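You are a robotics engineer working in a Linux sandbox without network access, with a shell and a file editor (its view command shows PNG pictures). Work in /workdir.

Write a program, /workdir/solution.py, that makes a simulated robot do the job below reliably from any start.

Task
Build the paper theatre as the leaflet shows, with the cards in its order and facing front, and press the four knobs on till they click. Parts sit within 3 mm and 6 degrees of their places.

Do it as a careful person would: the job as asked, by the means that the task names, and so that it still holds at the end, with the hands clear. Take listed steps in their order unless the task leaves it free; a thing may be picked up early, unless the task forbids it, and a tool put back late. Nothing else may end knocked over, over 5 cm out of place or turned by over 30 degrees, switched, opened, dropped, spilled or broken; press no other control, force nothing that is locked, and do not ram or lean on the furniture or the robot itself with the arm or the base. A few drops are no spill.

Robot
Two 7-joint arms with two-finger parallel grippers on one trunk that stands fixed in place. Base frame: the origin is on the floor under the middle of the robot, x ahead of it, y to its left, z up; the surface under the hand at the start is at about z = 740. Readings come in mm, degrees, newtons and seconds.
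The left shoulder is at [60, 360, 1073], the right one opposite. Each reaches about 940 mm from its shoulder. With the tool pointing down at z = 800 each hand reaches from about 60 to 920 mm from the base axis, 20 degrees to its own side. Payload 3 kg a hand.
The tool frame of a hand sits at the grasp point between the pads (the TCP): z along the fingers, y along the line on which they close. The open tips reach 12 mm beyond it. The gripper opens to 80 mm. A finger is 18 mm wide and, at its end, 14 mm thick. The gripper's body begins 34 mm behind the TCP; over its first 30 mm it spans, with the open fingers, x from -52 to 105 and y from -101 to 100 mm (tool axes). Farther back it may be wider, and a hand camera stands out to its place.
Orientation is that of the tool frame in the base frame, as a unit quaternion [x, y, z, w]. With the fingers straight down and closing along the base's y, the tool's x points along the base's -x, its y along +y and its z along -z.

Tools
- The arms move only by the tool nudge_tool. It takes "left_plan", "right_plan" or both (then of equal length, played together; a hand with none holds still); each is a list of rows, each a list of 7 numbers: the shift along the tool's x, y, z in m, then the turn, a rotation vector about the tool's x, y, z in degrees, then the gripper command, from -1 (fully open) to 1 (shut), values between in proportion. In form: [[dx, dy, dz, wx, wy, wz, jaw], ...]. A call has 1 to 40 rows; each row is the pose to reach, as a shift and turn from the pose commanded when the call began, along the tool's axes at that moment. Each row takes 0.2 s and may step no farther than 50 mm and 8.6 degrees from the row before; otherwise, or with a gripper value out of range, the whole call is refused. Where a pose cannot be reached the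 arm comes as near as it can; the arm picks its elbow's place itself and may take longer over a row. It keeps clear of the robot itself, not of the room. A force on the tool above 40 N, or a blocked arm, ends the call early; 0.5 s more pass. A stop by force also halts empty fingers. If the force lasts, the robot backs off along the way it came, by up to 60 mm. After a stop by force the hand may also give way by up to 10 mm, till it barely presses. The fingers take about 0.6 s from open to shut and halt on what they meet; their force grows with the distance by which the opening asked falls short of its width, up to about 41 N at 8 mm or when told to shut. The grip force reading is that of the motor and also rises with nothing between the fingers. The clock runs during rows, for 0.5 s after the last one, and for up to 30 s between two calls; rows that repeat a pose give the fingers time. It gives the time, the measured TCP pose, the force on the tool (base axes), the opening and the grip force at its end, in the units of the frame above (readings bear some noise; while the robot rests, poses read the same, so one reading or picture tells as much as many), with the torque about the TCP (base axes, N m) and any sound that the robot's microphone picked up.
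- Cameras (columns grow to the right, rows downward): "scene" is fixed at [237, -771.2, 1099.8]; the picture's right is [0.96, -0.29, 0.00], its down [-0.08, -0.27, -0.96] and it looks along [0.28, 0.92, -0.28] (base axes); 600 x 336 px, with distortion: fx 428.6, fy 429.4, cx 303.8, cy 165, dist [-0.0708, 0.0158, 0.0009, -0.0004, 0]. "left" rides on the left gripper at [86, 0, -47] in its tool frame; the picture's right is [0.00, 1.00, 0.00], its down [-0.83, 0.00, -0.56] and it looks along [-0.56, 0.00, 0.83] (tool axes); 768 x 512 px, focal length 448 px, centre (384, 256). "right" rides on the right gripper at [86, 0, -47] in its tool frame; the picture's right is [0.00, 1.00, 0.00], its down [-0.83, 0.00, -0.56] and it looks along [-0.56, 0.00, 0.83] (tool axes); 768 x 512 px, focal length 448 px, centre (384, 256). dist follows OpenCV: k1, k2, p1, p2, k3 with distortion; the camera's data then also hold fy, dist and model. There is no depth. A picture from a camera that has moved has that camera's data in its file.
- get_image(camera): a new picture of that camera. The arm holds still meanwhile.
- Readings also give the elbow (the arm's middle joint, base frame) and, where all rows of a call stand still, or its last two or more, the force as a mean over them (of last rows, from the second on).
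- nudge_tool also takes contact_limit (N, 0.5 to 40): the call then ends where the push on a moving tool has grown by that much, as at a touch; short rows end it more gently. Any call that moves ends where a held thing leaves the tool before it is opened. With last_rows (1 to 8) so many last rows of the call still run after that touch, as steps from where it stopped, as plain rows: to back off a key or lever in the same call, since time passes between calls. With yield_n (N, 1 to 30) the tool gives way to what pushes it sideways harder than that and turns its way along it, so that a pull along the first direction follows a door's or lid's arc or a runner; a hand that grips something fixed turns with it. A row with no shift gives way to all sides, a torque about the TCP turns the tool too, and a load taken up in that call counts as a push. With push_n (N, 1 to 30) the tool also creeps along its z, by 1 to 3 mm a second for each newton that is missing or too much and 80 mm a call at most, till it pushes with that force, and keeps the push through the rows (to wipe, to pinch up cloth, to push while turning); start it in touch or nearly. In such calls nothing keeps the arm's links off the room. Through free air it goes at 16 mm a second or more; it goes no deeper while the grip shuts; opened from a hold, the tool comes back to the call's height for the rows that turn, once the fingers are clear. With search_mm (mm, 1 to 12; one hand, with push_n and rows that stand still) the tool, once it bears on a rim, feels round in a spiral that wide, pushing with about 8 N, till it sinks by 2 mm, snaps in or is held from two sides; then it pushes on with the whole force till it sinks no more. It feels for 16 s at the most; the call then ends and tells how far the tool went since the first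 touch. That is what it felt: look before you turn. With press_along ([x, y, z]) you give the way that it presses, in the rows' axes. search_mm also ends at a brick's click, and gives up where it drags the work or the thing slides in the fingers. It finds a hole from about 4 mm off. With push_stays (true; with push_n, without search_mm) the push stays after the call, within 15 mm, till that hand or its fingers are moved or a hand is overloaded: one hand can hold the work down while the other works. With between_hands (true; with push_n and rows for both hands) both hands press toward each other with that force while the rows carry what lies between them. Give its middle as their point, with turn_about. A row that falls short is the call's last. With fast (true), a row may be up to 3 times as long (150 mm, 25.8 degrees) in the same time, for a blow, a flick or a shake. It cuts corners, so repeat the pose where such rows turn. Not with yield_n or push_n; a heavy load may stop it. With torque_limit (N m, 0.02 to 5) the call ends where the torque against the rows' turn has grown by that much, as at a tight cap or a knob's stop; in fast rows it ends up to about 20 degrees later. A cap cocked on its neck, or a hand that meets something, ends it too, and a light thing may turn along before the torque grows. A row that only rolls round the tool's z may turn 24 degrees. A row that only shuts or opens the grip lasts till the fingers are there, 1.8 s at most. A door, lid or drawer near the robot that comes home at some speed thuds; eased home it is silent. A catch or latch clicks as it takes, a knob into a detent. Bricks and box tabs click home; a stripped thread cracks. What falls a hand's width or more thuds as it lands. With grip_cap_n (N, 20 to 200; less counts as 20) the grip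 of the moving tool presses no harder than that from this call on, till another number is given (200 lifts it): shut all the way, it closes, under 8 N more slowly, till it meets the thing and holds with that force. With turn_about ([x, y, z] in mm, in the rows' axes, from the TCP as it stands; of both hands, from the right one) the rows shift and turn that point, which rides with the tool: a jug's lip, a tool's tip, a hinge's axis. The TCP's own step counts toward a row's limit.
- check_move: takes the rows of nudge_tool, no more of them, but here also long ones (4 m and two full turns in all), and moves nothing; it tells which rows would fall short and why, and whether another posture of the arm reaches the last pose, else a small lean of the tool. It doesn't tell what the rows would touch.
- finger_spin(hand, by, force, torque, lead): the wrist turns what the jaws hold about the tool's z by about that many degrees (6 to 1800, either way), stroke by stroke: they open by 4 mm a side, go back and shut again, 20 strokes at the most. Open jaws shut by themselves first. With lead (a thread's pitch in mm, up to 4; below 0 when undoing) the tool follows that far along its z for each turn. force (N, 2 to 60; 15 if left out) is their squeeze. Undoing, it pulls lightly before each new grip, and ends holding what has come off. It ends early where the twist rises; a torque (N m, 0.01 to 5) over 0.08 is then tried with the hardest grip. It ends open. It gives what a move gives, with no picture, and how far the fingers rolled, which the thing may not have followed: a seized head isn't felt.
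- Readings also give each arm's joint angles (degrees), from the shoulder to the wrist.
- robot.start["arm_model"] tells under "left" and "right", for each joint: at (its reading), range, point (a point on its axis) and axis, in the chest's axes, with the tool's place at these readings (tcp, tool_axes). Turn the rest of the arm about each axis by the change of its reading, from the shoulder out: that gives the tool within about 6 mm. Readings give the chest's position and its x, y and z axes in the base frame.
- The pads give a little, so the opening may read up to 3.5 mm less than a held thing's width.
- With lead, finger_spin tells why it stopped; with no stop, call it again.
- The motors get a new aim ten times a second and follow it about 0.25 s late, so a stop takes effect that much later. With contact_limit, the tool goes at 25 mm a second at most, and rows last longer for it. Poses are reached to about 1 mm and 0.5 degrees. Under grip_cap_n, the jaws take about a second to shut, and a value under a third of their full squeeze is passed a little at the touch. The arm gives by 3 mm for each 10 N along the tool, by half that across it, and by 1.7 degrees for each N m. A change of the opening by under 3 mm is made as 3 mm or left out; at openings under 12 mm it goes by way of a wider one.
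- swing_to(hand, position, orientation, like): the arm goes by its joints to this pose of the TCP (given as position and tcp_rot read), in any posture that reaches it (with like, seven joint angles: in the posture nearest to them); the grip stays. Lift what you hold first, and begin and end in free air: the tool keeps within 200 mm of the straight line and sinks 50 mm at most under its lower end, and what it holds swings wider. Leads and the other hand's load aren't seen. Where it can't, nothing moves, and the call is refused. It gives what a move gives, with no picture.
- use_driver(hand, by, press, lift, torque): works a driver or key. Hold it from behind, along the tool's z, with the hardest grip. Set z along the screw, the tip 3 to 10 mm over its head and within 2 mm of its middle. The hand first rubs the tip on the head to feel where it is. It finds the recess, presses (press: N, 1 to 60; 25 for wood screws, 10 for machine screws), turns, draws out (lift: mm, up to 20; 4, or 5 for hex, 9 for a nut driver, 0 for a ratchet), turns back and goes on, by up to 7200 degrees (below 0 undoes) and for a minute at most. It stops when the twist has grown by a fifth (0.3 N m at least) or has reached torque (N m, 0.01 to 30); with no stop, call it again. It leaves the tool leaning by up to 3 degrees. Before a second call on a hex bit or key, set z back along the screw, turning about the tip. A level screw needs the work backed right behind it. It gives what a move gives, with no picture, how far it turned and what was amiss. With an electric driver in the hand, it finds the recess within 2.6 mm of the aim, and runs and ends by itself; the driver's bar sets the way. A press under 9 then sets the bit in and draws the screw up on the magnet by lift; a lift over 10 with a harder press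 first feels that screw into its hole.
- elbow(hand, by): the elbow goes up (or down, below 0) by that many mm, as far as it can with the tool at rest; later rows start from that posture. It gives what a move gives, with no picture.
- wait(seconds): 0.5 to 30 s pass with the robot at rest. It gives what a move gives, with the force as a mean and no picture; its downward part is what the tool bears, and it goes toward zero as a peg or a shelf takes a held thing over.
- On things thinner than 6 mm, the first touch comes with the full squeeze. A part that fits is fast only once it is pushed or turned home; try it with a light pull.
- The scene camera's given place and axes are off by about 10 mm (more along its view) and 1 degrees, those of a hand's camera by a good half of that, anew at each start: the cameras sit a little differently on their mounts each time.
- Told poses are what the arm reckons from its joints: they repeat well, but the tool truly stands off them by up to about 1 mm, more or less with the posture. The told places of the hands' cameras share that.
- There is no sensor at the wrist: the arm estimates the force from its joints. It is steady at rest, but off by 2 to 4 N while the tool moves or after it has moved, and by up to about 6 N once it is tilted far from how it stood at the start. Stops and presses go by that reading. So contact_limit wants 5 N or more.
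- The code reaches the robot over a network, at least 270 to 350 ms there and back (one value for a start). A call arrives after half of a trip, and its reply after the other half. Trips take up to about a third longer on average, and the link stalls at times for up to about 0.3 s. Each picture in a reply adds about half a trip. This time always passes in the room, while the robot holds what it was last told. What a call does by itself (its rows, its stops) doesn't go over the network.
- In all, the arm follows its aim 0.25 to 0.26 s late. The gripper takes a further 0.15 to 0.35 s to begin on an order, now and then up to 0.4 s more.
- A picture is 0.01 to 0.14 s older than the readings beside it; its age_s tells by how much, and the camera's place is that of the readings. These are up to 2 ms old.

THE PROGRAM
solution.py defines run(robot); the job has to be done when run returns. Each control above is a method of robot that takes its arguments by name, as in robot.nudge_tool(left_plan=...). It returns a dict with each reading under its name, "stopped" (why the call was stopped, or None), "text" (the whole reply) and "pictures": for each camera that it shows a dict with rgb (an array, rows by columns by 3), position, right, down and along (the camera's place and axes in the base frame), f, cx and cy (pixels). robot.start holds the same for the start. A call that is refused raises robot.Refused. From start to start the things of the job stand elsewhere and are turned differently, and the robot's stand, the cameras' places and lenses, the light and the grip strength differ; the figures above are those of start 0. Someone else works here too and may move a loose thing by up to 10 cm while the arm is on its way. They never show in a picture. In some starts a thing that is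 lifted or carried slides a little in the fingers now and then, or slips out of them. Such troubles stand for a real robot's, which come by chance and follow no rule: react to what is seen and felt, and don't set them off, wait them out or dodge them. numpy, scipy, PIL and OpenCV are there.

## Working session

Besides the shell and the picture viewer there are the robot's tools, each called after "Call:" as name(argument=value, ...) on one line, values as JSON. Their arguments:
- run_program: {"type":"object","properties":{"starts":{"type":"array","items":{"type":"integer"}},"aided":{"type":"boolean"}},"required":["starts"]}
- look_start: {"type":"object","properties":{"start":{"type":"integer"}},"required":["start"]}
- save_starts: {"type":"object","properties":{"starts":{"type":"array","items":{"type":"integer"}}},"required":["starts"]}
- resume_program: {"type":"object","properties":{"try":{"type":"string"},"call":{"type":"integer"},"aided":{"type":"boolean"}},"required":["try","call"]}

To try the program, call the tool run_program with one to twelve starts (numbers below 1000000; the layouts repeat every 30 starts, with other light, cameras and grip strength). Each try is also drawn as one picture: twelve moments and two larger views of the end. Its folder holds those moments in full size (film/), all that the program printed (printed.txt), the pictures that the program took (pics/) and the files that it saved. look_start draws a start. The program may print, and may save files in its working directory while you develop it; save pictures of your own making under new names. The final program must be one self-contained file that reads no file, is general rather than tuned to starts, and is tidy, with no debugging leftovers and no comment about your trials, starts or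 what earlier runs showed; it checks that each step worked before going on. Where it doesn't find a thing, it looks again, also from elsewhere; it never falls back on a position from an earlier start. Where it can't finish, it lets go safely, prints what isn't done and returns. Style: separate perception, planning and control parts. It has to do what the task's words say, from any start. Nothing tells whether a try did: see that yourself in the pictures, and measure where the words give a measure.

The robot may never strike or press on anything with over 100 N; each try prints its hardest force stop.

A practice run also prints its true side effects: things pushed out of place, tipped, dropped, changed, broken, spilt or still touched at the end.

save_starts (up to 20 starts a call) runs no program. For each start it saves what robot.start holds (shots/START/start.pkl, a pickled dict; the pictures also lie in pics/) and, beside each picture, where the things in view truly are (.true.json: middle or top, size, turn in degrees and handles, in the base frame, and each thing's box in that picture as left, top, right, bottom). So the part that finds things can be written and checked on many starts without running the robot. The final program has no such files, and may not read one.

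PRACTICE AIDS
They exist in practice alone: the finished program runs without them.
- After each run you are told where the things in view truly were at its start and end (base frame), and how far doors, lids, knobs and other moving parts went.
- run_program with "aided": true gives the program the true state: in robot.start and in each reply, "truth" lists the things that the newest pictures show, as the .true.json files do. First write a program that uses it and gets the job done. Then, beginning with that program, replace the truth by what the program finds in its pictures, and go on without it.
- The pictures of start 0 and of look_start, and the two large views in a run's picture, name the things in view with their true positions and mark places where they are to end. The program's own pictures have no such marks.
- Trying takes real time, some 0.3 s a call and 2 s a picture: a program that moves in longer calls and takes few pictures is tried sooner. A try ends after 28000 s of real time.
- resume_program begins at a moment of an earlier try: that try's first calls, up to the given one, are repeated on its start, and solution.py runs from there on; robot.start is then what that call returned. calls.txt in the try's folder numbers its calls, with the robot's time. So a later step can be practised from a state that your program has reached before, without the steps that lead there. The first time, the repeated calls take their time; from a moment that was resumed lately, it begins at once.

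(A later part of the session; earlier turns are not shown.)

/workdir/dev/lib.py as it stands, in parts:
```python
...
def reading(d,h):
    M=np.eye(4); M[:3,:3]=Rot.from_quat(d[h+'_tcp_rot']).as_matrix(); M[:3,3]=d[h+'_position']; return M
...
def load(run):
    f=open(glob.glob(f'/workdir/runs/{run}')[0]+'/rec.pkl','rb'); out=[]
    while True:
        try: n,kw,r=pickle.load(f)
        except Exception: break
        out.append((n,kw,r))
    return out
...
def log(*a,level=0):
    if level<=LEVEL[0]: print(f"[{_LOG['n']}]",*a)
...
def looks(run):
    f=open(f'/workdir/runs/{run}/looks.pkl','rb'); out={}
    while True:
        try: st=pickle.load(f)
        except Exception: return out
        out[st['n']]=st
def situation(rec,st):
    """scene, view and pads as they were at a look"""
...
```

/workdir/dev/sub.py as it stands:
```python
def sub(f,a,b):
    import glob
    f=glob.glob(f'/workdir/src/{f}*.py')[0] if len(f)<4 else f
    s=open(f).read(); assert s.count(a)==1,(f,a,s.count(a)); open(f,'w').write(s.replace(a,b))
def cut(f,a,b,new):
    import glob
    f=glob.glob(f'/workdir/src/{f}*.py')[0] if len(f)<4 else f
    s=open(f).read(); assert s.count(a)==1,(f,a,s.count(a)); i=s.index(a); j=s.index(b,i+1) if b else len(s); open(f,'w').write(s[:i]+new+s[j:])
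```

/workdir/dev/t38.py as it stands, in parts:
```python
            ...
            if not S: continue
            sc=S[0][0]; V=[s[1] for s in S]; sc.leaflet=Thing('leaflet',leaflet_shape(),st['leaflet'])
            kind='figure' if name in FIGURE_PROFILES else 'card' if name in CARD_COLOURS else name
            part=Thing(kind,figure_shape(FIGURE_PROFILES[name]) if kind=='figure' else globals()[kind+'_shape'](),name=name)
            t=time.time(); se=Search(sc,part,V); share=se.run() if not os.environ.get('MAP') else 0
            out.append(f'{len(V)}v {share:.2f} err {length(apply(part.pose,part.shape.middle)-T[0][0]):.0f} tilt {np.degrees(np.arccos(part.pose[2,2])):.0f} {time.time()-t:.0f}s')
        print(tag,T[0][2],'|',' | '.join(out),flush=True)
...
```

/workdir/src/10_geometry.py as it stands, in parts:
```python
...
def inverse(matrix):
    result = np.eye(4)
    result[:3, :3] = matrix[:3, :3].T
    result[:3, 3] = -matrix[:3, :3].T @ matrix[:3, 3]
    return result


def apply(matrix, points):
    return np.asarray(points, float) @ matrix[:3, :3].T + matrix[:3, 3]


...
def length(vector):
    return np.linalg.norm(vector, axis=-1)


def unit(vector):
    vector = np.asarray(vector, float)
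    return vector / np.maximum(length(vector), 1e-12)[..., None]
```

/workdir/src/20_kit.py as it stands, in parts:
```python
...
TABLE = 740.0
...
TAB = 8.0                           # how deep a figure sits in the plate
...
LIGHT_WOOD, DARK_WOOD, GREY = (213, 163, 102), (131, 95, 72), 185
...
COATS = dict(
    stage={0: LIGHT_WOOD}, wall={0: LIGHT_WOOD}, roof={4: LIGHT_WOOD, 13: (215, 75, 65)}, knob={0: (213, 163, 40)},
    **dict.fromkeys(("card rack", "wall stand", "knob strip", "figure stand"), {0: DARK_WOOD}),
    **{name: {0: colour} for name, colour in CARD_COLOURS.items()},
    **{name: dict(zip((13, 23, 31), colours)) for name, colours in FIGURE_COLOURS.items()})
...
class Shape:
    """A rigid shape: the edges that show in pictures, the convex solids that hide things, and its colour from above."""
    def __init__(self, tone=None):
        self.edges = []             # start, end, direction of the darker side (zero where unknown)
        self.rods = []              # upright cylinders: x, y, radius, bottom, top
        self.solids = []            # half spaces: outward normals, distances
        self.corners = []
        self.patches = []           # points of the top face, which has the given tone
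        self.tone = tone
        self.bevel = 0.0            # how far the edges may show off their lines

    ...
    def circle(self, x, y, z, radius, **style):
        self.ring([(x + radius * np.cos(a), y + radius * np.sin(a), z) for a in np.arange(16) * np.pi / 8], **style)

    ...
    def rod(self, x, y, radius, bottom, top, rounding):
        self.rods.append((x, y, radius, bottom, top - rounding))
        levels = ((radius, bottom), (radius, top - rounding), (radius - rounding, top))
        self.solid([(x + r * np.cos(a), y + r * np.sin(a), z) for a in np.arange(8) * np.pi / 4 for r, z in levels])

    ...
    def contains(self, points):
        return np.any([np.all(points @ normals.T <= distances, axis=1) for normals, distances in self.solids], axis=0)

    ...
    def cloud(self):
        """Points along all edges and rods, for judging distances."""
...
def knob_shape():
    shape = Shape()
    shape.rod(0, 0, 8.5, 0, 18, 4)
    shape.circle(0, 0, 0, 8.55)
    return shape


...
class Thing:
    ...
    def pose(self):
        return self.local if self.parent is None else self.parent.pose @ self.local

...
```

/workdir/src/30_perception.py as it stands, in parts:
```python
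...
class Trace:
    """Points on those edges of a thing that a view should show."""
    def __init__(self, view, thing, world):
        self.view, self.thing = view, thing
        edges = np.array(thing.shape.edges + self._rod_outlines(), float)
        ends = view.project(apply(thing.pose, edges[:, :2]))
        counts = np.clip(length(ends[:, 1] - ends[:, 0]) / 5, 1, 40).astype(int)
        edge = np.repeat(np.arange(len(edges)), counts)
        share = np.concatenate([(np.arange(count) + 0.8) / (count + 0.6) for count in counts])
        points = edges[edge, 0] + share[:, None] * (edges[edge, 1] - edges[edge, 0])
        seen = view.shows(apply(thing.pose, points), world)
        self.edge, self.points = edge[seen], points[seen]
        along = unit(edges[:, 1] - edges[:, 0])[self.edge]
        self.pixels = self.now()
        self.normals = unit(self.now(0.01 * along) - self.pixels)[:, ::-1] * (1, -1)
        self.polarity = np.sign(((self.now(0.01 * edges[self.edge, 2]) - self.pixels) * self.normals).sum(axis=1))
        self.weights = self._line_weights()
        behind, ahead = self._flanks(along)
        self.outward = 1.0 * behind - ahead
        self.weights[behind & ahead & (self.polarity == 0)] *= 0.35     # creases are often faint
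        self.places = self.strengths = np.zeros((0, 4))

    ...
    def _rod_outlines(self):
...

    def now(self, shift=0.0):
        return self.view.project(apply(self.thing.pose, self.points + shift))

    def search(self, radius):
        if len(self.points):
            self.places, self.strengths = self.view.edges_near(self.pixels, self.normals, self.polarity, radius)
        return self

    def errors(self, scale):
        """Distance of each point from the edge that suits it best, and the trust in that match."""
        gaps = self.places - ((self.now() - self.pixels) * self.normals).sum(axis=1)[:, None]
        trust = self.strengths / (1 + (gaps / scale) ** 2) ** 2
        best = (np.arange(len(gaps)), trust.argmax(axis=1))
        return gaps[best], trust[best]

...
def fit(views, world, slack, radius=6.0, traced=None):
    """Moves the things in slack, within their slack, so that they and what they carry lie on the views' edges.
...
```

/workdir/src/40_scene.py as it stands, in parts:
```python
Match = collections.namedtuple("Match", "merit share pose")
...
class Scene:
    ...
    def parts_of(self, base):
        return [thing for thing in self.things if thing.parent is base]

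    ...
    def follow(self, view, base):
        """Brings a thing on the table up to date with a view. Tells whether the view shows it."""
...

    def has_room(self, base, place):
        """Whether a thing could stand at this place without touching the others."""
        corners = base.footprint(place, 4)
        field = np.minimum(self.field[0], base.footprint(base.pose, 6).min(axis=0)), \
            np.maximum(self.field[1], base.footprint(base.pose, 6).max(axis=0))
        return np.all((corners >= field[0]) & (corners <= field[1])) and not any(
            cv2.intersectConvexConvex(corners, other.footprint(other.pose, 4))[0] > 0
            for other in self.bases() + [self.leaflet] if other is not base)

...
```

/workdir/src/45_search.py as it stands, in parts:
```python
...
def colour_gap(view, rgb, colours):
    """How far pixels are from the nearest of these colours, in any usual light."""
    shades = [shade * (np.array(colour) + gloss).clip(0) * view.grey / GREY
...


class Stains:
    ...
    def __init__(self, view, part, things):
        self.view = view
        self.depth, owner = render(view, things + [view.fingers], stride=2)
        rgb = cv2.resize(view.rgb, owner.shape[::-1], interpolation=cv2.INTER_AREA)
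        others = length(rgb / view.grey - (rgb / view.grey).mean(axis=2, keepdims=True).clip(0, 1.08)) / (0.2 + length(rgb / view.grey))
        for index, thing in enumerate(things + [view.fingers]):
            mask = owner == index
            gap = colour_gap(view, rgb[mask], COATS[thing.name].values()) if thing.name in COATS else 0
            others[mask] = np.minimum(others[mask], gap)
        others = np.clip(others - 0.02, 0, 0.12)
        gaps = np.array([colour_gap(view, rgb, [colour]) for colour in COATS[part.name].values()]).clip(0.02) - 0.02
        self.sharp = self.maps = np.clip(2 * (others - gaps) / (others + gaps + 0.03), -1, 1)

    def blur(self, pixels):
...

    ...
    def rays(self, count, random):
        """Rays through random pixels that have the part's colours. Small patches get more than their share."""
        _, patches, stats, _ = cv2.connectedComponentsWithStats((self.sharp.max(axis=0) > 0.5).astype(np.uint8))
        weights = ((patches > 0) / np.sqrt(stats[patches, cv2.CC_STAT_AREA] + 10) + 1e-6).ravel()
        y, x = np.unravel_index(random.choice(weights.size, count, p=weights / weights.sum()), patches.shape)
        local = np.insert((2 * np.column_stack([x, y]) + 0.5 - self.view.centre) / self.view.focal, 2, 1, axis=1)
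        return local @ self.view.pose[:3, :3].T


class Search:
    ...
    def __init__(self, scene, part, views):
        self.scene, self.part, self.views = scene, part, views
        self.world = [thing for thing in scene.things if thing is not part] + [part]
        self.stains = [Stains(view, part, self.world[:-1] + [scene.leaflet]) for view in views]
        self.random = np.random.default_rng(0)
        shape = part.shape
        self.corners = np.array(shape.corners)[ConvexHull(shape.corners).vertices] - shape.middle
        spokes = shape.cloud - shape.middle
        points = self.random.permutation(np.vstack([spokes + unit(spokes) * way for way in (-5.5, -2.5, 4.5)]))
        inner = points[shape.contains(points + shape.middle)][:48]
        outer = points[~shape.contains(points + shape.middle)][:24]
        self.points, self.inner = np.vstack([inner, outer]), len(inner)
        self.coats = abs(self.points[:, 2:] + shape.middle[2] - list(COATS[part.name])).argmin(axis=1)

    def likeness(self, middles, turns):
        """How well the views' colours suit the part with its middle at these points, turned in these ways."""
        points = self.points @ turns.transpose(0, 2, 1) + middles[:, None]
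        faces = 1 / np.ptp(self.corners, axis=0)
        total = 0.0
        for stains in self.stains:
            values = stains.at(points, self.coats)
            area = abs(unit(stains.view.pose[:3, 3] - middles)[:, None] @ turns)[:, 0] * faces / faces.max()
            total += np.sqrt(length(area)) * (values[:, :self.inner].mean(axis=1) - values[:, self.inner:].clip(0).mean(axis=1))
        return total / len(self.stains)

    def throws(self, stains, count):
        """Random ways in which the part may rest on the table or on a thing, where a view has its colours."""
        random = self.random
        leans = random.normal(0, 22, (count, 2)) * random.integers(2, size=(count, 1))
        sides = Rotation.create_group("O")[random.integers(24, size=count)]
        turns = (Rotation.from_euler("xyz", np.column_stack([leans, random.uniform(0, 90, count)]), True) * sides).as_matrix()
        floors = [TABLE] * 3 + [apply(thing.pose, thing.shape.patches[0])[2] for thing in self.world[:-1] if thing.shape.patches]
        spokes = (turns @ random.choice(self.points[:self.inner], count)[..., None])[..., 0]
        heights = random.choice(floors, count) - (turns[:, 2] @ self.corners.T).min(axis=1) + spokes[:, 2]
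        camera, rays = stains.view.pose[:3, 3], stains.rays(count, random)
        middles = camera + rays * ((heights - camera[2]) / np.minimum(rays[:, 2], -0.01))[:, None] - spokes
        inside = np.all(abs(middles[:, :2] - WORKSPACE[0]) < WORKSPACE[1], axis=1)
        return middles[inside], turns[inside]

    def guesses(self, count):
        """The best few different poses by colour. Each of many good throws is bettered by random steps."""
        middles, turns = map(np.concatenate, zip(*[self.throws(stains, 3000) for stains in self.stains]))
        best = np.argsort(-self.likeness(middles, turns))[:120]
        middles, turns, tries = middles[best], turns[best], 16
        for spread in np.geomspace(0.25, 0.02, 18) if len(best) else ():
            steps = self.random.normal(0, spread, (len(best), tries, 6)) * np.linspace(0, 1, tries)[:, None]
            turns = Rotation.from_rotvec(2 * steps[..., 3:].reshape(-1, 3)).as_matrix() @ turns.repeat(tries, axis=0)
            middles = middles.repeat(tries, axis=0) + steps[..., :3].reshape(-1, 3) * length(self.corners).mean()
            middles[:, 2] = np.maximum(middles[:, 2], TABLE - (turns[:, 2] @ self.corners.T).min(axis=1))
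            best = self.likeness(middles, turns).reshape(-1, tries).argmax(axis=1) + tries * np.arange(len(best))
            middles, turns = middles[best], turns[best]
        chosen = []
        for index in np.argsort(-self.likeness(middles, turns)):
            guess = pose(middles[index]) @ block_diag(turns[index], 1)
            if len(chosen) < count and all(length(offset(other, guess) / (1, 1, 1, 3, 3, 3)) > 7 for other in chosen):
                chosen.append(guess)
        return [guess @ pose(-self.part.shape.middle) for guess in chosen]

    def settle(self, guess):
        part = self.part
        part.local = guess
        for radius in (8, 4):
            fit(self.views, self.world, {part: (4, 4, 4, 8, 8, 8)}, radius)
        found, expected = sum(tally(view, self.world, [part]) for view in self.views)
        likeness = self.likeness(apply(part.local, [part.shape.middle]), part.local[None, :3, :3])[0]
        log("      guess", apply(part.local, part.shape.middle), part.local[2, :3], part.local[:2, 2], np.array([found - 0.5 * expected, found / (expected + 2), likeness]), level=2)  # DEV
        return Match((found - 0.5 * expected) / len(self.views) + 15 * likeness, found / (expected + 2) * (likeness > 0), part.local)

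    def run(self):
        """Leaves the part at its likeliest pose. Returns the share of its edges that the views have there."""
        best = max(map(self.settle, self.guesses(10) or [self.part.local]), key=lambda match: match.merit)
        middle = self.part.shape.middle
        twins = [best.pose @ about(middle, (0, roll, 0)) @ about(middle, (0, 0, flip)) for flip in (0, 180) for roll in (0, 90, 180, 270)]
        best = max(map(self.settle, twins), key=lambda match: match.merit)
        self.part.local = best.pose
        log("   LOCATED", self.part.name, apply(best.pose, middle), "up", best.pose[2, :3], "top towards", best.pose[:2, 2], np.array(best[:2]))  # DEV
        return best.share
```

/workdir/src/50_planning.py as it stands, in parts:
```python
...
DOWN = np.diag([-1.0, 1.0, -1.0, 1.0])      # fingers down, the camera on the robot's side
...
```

View /tmp/m.png

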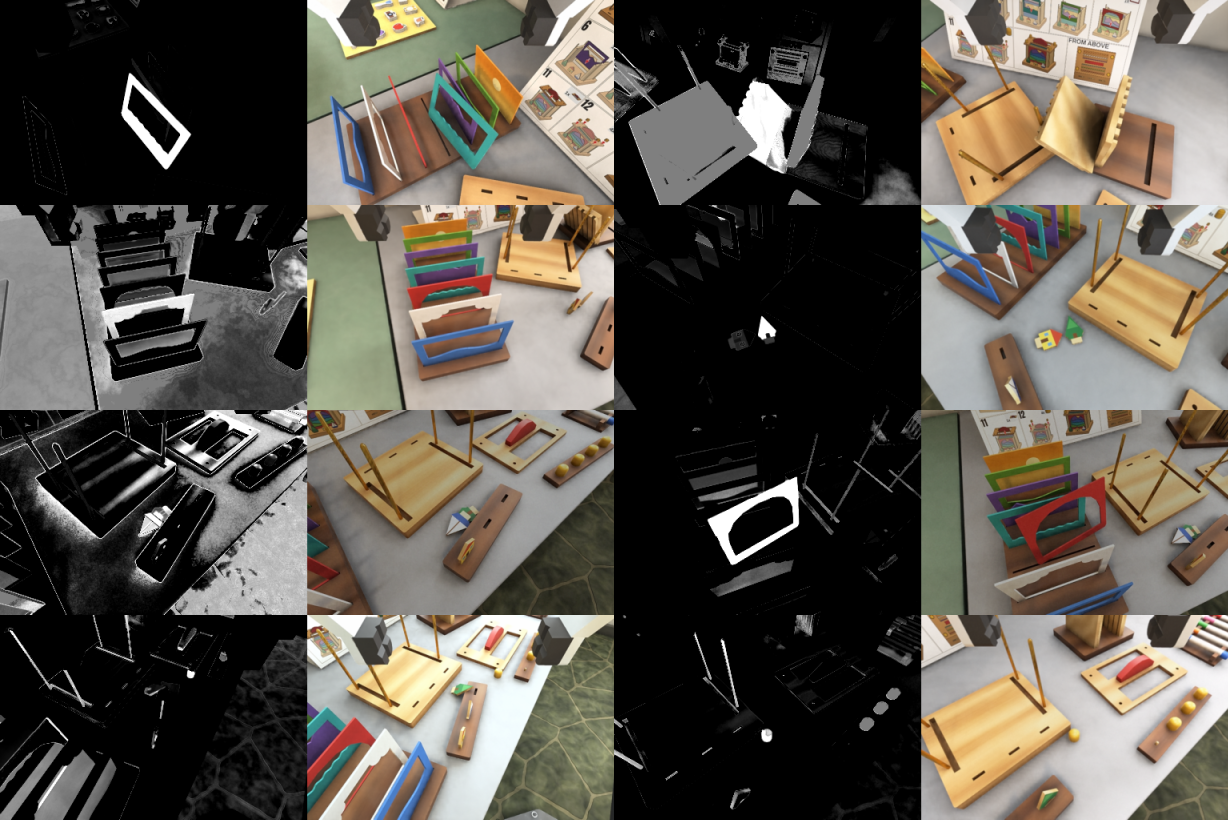

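```bash
cd /workdir/dev; cat > /tmp/e.py <<'E'
from sub import *
sub('20','''        self.solids = [] ''','''        self.caps = []              # rounded tops of rods on the z axis: flat radius, height of the rim, rounding
        self.solids = [] ''')
sub('20','''    shape.rod(0, 0, 8.5, 0, 18, 4)
''','''    shape.rod(0, 0, 8.5, 0, 18, 4)
    shape.caps.append((4.5, 14, 4))
''')
sub('30','thing.shape.edges + self._rod_outlines()','thing.shape.edges + self._rod_outlines() + self._cap_outlines()')
sub('30','''    def now(self''','''    def _cap_outlines(self):
        camera = apply(inverse(self.thing.pose), self.view.pose[:3, 3])
        lines = []
        for radius, height, rounding in self.thing.shape.caps:
            ray = (0, 0, height) - camera
            aside = unit(np.cross(ray, (0, 0, 1)))
            normals = unit([np.cos(a) * aside + np.sin(a) * np.cross(aside, unit(ray)) - ray * (radius + rounding) / (ray @ ray)
                            for a in np.linspace(0, np.pi, 11)])
            points = (0, 0, height) + radius * unit(normals * (1, 1, 0)) + rounding * normals
            lines += [(start, end, (0, 0, 0)) for start, end in zip(points, points[1:])]
        return lines

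    def now(self''')
E
PYTHONPATH=. python3 /tmp/e.py; cat > t39.py <<'E'
from lib import *
import re
S=[]
for run in ('018_start145','018_start138','018_start147'):
    rec=load(run); L=looks(run); log_=open(f'/workdir/runs/{run}/log.txt').read()
    for m in list(re.finditer(r'\[(\d+)\] PICK knob',log_))[:2]:
        ns=[n for n in L if n>int(m[1])][:3]
        S+=[situation(rec,L[n]) for n in ns[1:]]
for sc,v,p in S:
    if not sc.parts_of(p): sc.follow(v,sc['knob strip'])
for rnd,top in itertools.product((3,4,5,6),(17.5,18,18.5)):
    o=[[],[]]
    for sc,v,p in S:
        for k in sc.parts_of(p) or sc.parts_of(sc['knob strip']):
            sh=Shape(); sh.rod(0,0,8.5,0,top,rnd); sh.caps.append((8.5-rnd,top-rnd,rnd)); sh.circle(0,0,0,8.55); k.shape=sh; l=k.local
            if len(Trace(v,k,sc.things).points)<15: continue
            fit([v],sc.things,{k:(.5,.5,.5,.1,.1,.1)},4); t=Trace(v,k,sc.things).search(2.5); e,w=t.errors(1); o[k.parent is p].append(np.minimum(abs(e-np.median(e*t.outward)*t.outward),1.5).mean()); k.local=l
    print(rnd,top,[round(np.mean(x),3) for x in o],end=' | ')
E
python3 t39.py | sed 's/np.float64//g'
```

```text
3 17.5 [(0.449), (0.443)] | 3 18 [(0.489), (0.362)] | 3 18.5 [(0.484), (0.328)] | 4 17.5 [(0.379), (0.421)] | 4 18 [(0.453), (0.44)] | 4 18.5 [(0.449), (0.399)] | 5 17.5 [(0.382), (0.397)] | 5 18 [(0.386), (0.447)] | 5 18.5 [(0.432), (0.447)] | 6 17.5 [(0.464), (0.438)] | 6 18 [(0.393), (0.413)] | 6 18.5 [(0.399), (0.432)] | 
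```

```bash
cd /workdir/dev; cat > /tmp/e.py <<'E'
from sub import *
cut('45','        others = length(rgb / view.grey','        gaps = np','''        relative = rgb / view.grey
        others = length(relative - relative.mean(axis=2, keepdims=True).clip(0, 1.08)) / (0.2 + length(relative))
        for index, thing in enumerate(things + [view.fingers]):
            mask = owner == index
            gap = colour_gap(view, rgb[mask], COATS[thing.name].values()) if thing.name in COATS else 0
            others[mask] = np.minimum(others[mask] + 0.05 * (thing.kind != "card"), gap)
        others = np.clip(others - 0.03, 0, 0.12)
''')
sub('45','.clip(0.02) - 0.02','.clip(0.03) - 0.03')
cut('45','        spokes = shape.cloud','        self.points, self.inner','''        spokes = self.random.permutation(shape.cloud - shape.middle)
        spokes[:, 1] *= np.ptp(spokes[:, 1]) > 15       # flat parts are probed in their middle plane
        inner = spokes - unit(spokes) * self.random.uniform(2, 6, (len(spokes), 1))
        outer = spokes + unit(spokes) * 5
        inner, outer = inner[shape.contains(inner + shape.middle)][:48], outer[~shape.contains(outer + shape.middle)][:24]
''')
sub('45','''values[:, self.inner:].clip(0).mean(axis=1))
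        return total / len(self.stains)''','''spill * values[:, self.inner:].clip(0).mean(axis=1))
        return total / len(self.stains) - ~self.scene.on_field(middles, 70)''')
sub('45','def likeness(self, middles, turns):','def likeness(self, middles, turns, spill=0.5):')
cut('45','        leans = random.normal','        floors = ','''        leans = random.normal(0, 22, (count, 2)) * random.integers(2, size=(count, 1))
        sides = Rotation.create_group("O")[random.integers(24, size=count)]
        turns = (Rotation.from_euler("xyz", np.column_stack([leans, random.uniform(0, 90, count)]), True) * sides).as_matrix()
        toppled = Rotation.from_euler("xyz", random.normal(0, (50, 5, 12), (count, 3)), True).as_matrix()
        turns[::2] = self.part.pose[:3, :3] @ toppled[::2]
''')
cut('45','        middles = camera + rays','    def guesses','''        return camera + rays * ((heights - camera[2]) / np.minimum(rays[:, 2], -0.01))[:, None] - spokes, turns

    def soften(self, spread):
        for stains in self.stains:
            stains.blur(spread * length(self.corners).mean())

''')
sub('45','''        best = np.argsort(-self.likeness(middles, turns))[:120]
        middles, turns, tries = middles[best], turns[best], 16
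        for spread in np.geomspace(0.25, 0.02, 18) if len(best) else ():
''','''        self.soften(0.2)
        best = np.argsort(-self.likeness(middles, turns))[:100]
        middles, turns, tries = middles[best], turns[best], 16
        for spread in np.geomspace(0.2, 0.02, 24):
            self.soften(spread)
''')
sub('45','Rotation.from_rotvec(2 * steps','Rotation.from_rotvec(1.5 * steps')
sub('45','''        return Match((found - 0.5 * expected) / len(self.views) + 15 * likeness, found / (expected + 2) * (likeness > 0), part.local)''',
'''        sunk = max(0.0, TABLE - 1.5 - apply(part.local, part.shape.corners)[:, 2].min())
        return Match((found - 0.5 * expected) / len(self.views) + 30 * likeness - sunk, found / (expected + 10) * (likeness > 0.05), part.local)''')
sub('45','self.guesses(10) or [self.part.local]','self.guesses(10) + [self.part.pose]')
sub('40','''    def has_room(''','''    def on_field(self, points, margin):
        """Which of the points are in front of the leaflet and within a margin of where the kit stands."""
        near = np.all((points[:, :2] > self.field[0] - margin) & (points[:, :2] < self.field[1] + margin), axis=1)
        return near & (apply(inverse(self.leaflet.pose), points)[:, 1] < 0.57 * (points[:, 2] - TABLE))

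    def has_room(''')
sub('t38.py',"st['leaflet'])","st['leaflet']); sc.field=st['field']")
sub('t38.py',"            t=time.time()","""            part.local=prev if out and good else reading(rec[n0][2],L[n0+2]['side'])@DOWN
            t=time.time()""")
sub('t38.py',"            out.append(f'{len(V)}v","            prev=part.local; good=share>.6\n            out.append(f'{len(V)}v")
E
PYTHONPATH=. python3 /tmp/e.py; python3 t38.py
```

```text
0knob 0 | 4v 0.82 err 2 tilt 2 3s | 4v 0.74 err 1 tilt 0 3s
0house 0 | 4v 0.00 err 308 tilt 111 3s | 4v 0.00 err 1 tilt 0 3s
0wall 7 | 4v 0.53 err 18 tilt 153 4s | 4v 0.34 err 20 tilt 145 4s
0lake 18 | 4v 0.87 err 1 tilt 18 2s | 4v 0.86 err 1 tilt 18 2s
0cloud 90 | 4v 0.91 err 0 tilt 90 2s | 4v 0.93 err 1 tilt 90 3s
12knob 0 | 4v 0.78 err 4 tilt 179 3s | 4v 0.71 err 2 tilt 2 3s
12house 3 | 4v 0.00 err 349 tilt 124 3s | 4v 0.84 err 0 tilt 3 3s
12boat 0 | 4v 0.53 err 405 tilt 75 3s | 4v 0.38 err 432 tilt 56 3s
12wall 39 | 4v 0.80 err 1 tilt 39 5s | 4v 0.79 err 2 tilt 39 5s
12cloud 4 | 4v 0.33 err 328 tilt 130 3s | 4v 0.88 err 2 tilt 4 3s
12hill 90 | 4v 0.85 err 1 tilt 90 4s | 4v 0.86 err 1 tilt 90 3s
2knob 130 | 4v 0.60 err 3 tilt 100 3s | 4v 0.70 err 2 tilt 133 3s
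2house 90 | 4v 0.00 err 305 tilt 153 3s | 4v 0.87 err 2 tilt 90 4s
2tree 90 | 4v 0.87 err 2 tilt 90 4s | 4v 0.88 err 2 tilt 90 4sTraceback (most recent call last):
  File "/workdir/dev/t38.py", line 17, in <module>
    part.local=prev if out and good else reading(rec[n0][2],L[n0+2]['side'])@DOWN
                                                            ~^^^^^^
KeyError: 123
```

```bash
cd /workdir/dev; sed -i "s/L\[n0+2\]\['side'\]/L[min(n for n in L if n>n0)]['side']/" t38.py; LV=2 python3 t38.py ^0house 12boat | sed 's/  */ /g; s/\[0\] guess//' | awk 'NR%20>=1 && NR%20<=11 || /\|/' | cut -c1-100 | awk -F'[][]' '{print $2 " | " $8 (NF<3?$0:"")}' | paste - - 
```

```text
696.07 230.85 750.95 | 0. 0. 0.35	709.24 246.77 767.25 | 0. 0. 0.34
717.39 250.56 753.29 | 0. 0. 0.34	694.52 229.62 753.23 | -1. 0.17 0.33
697.66 226.81 753.31 | -0.5 0. 0.34	712.98 249.75 766.65 | 0. 0. 0.34
704.54 239.28 772.22 | 0. 0. 0.24	715.95 245.59 752.42 | 0. 0. 0.32
704.73 233.97 764.39 | 0. 0. 0.32	696.4 223.49 750.33 | 0. 0. 0.32
411.97 110.14 844.72 | -40.8 0.14 -0.65	406.65 120.96 743.45 | 6.7 0.87 0.16
410.98 114.88 763.26 | 13.84 0.66 0.14	407.18 110.52 744.9  | 0. 0. 0.22
412.26 116.11 739.4  | 2.52 0.62 0.16	414.82 110.58 743.25 | 5.93 0.79 0.1 
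712.74 303.22 762.21 | 0. 0. 0.2	404.88 114.61 743.83 | 6.7 0.87 0.13
412.65 110.61 747.69 | 0. 0. 0.19	719.62 309.77 757.22 | 0. 0. 0.19
718.33 317.7 758.56 | 0. 0. 0.19	411.51 115.86 847.64 | -53.38 0.15 -0.64
 | 0house 0 | 4v 0.00 err 308 tilt 111 4s | 4v 0.00 err 1 tilt 0 4s	 382.92 -389.24 755.93 | -0.04 0.48 0.04
 381.63 -373.21 764.59 | 11.02 0.69 0.04	 381.66 -374.55 757.35 | -1.39 0.46 0.08
 374.32 -369.55 779.96 | -7.01 0.35 0.02	 362.31 -392.76 768.76 | -2.5 0.43 0.05
 460.24 -372.27 782.14 | 1.03 0.5 0.06	 443.97 -376.09 758.57 | 1.57 0.52 0.09
 353.44 -377.17 774.66 | -7.34 0.32 -0.01	460.75 235.31 752.49 | 0. 0. 0.1
 453.23 -401.09 761.28 | 4.42 0.62 0.09	0 | 0.76 0.59
 344.66 -395.79 763.6  | -1.14 0.39 0.05	 357.36 -394.14 769.73 | 2.22 0.6 0.03
 360.62 -396.25 762.8  |  1.42 0.53 -0. 	 371.78 -337.38 795.1  | -1. 0.39 -0. 
 373.95 -366.48 780.58 |  0.15 0.43 -0.02	 370.26 -401.05 760.08 | 2.8 0.64 0.07
358.2 53.51 747.48 | 4.04 0.66 0. 	 365.37 -383.43 775.43 | 3.33 0.67 0.04
 385.93 -349.5 766.78 | -1.92 0.37 0.06	 360.94 -362.4 772.19 | -6.39 0.2 0. 
0 |  0.81 -0.15	 | 12boat 0 | 4v 0.53 err 405 tilt 75 3s | 4v 0.38 err 432 tilt 56 4s
```

```bash
cd /workdir/dev; cat > /tmp/e.py <<'E'
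from sub import *
cut('45','        for index, thing in enumerate(things + [view.fingers])','        others = np.clip','''        windows = [DARK_WOOD, LIGHT_WOOD] + [COATS[thing.name][0] for thing in things if thing.kind == "card"]
        for index, thing in enumerate(things + [view.fingers]):
            mask = owner == index
            if thing.kind == "card":
                others[mask] = np.minimum(others[mask], colour_gap(view, rgb[mask], windows))
            elif thing.name in COATS:
                others[mask] = np.minimum(others[mask] + 0.05, colour_gap(view, rgb[mask], COATS[thing.name].values()))
            else:
                others[mask] = 0
''')
sub('45','''        self.coats = abs(''','''        self.coats = coats = abs(''')
sub('45','''.argmin(axis=1)

''','''.argmin(axis=1)
        self.weights = 0.05 + np.ptp(unit(list(COATS[part.name].values())), axis=1)[coats[:self.inner]]
        self.origin = apply(part.pose, shape.middle)

''')
sub('45','values[:, :self.inner].mean(axis=1) - spill * values','np.average(values[:, :self.inner], 1, self.weights) - 0.5 * values')
sub('45',', spill=0.5','')
sub('45','- ~self.scene.on_field(middles, 70)','- ~self.scene.on_field(middles, 70) - length((middles - self.origin)[:, :2]) / 4000')
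sub('45','''        spokes = self.random.permutation(shape.cloud - shape.middle)
''','''        spokes = self.random.permutation(shape.cloud[shape.cloud[:, 2] >= TAB * (part.kind == "figure")] - shape.middle)
''')
sub('45','''        self.sharp = self.maps = np.clip(2 * (others - gaps) / (others + gaps + 0.03), -1, 1)
''','''        self.sharp = self.maps = np.clip(2 * (others - gaps) / (others + gaps + 0.03), -1, 1)
''')
sub('45','(self.sharp.max(axis=0) > 0.5)','(self.sharp[0] > 0.3)')
sub('45','random.choice(self.points[:self.inner], count)','random.choice(self.points[:self.inner][self.coats[:self.inner] == 0], count)')
E
PYTHONPATH=. python3 /tmp/e.py; (python3 t38.py '^[0-2]' > /tmp/a.txt; cp /tmp/m.png /tmp/a.png) & sleep 5; python3 t38.py '^[3-9]' > /tmp/b.txt; wait; cat /tmp/a.txt /tmp/b.txt | sed 's/4v //g; s/ [0-9]s//g; s/err /e/g; s/tilt /t/g' | paste - -
```

```text
0knob 0 | 0.82 e2 t1 | 0.75 e1 t1	0house 0 | 0.00 e19 t87 | 0.00 e20 t83
0wall 7 | 0.49 e15 t152 | 0.29 e20 t145	0lake 18 | 0.87 e1 t18 | 0.86 e1 t18
0cloud 90 | 0.91 e0 t90 | 0.93 e1 t90	12knob 0 | 0.75 e2 t2 | 0.71 e2 t2
12house 3 | 0.80 e1 t3 | 0.83 e0 t3	12boat 0 | 0.00 e423 t102 | 0.00 e414 t42
12wall 39 | 0.80 e1 t39 | 0.79 e2 t39	12cloud 4 | 0.81 e2 t176 | 0.83 e2 t176
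12hill 90 | 0.85 e1 t90 | 0.86 e1 t90	2knob 130 | 0.70 e3 t46 | 0.69 e2 t133
2house 90 | 0.86 e2 t91 | 0.87 e2 t90	2tree 90 | 0.87 e2 t90 | 0.88 e2 t90
2wall 86 | 0.89 e2 t86	2meadow 1 | 0.90 e2 t1 | 0.91 e2 t1
2mountain 28 | 0.87 e2 t28 | 0.89 e2 t28	3knob 0 | 0.81 e5 t178 | 0.80 e5 t179
3tree 108 | 0.66 e2 t111 | 0.60 e2 t109	3boat 95 | 0.83 e2 t95 | 0.77 e3 t90
3wall 3 | 0.85 e2 t2 | 0.77 e2 t3	3lake 4 | 0.87 e2 t176 | 0.77 e2 t176
3curtain 16 | 0.89 e2 t15 | 0.82 e2 t15	4knob 0 | 0.85 e4 t1 | 0.80 e3 t1
4tree 63 | 0.88 e1 t63 | 0.87 e2 t62	4house 0 | 0.16 e306 t57 | 0.00 e18 t89
4wall 7 | 0.00 e1 t7 | 0.39 e8 t168	4curtain 4 | 0.83 e3 t176 | 0.82 e3 t176
4lake 28 | 0.86 e3 t28 | 0.89 e2 t28	9knob 0 | 0.80 e2 t3 | 0.77 e2 t3
9boat 90 | 0.80 e3 t86 | 0.80 e2 t87	9tree 114 | 0.00 e88 t77 | 0.00 e2 t114
9wall 81 | 0.82 e2 t81 | 0.84 e2 t81	9curtain 4 | 0.84 e2 t176 | 0.87 e2 t4
9hill 76 | 0.84 e2 t76 | 0.88 e2 t76	
```

```bash
cd /workdir && ls && wc -l src/* && cat build.sh
```

```text
__pycache__
bak
build.sh
dev
pics
runs
shots
solution.py
src
start0
summ.py
    86 src/10_geometry.py
   268 src/20_kit.py
   363 src/30_perception.py
   255 src/40_scene.py
   156 src/45_search.py
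    67 src/50_planning.py
   122 src/55_planner.py
    87 src/56_room.py
   150 src/60_control.py
    89 src/65_site.py
   142 src/68_fitting.py
   164 src/70_job.py
    55 src/90_dev.py
  2004 total
#!/bin/bash
# ./build.sh | ./build.sh final | ./build.sh resume RUN CALL
cd /workdir
if [ "$1" = final ]; then cat src/[1-8]*.py | grep -v '# DEV$' > solution.py; else cat src/[1-9]*.py > solution.py; fi
if [ "$1" = resume ]; then python3 -c "
print('Site.survey = lambda s: _restore(type(\"B\", (), dict(site=s, scene=s.scene)), _pickle.loads(%r))' % open('runs/$2/state_$3.pkl','rb').read())" >> solution.py; fi
[ -n "$EXTRA" ] && cat $EXTRA >> solution.py
python3 -m py_compile solution.py
```

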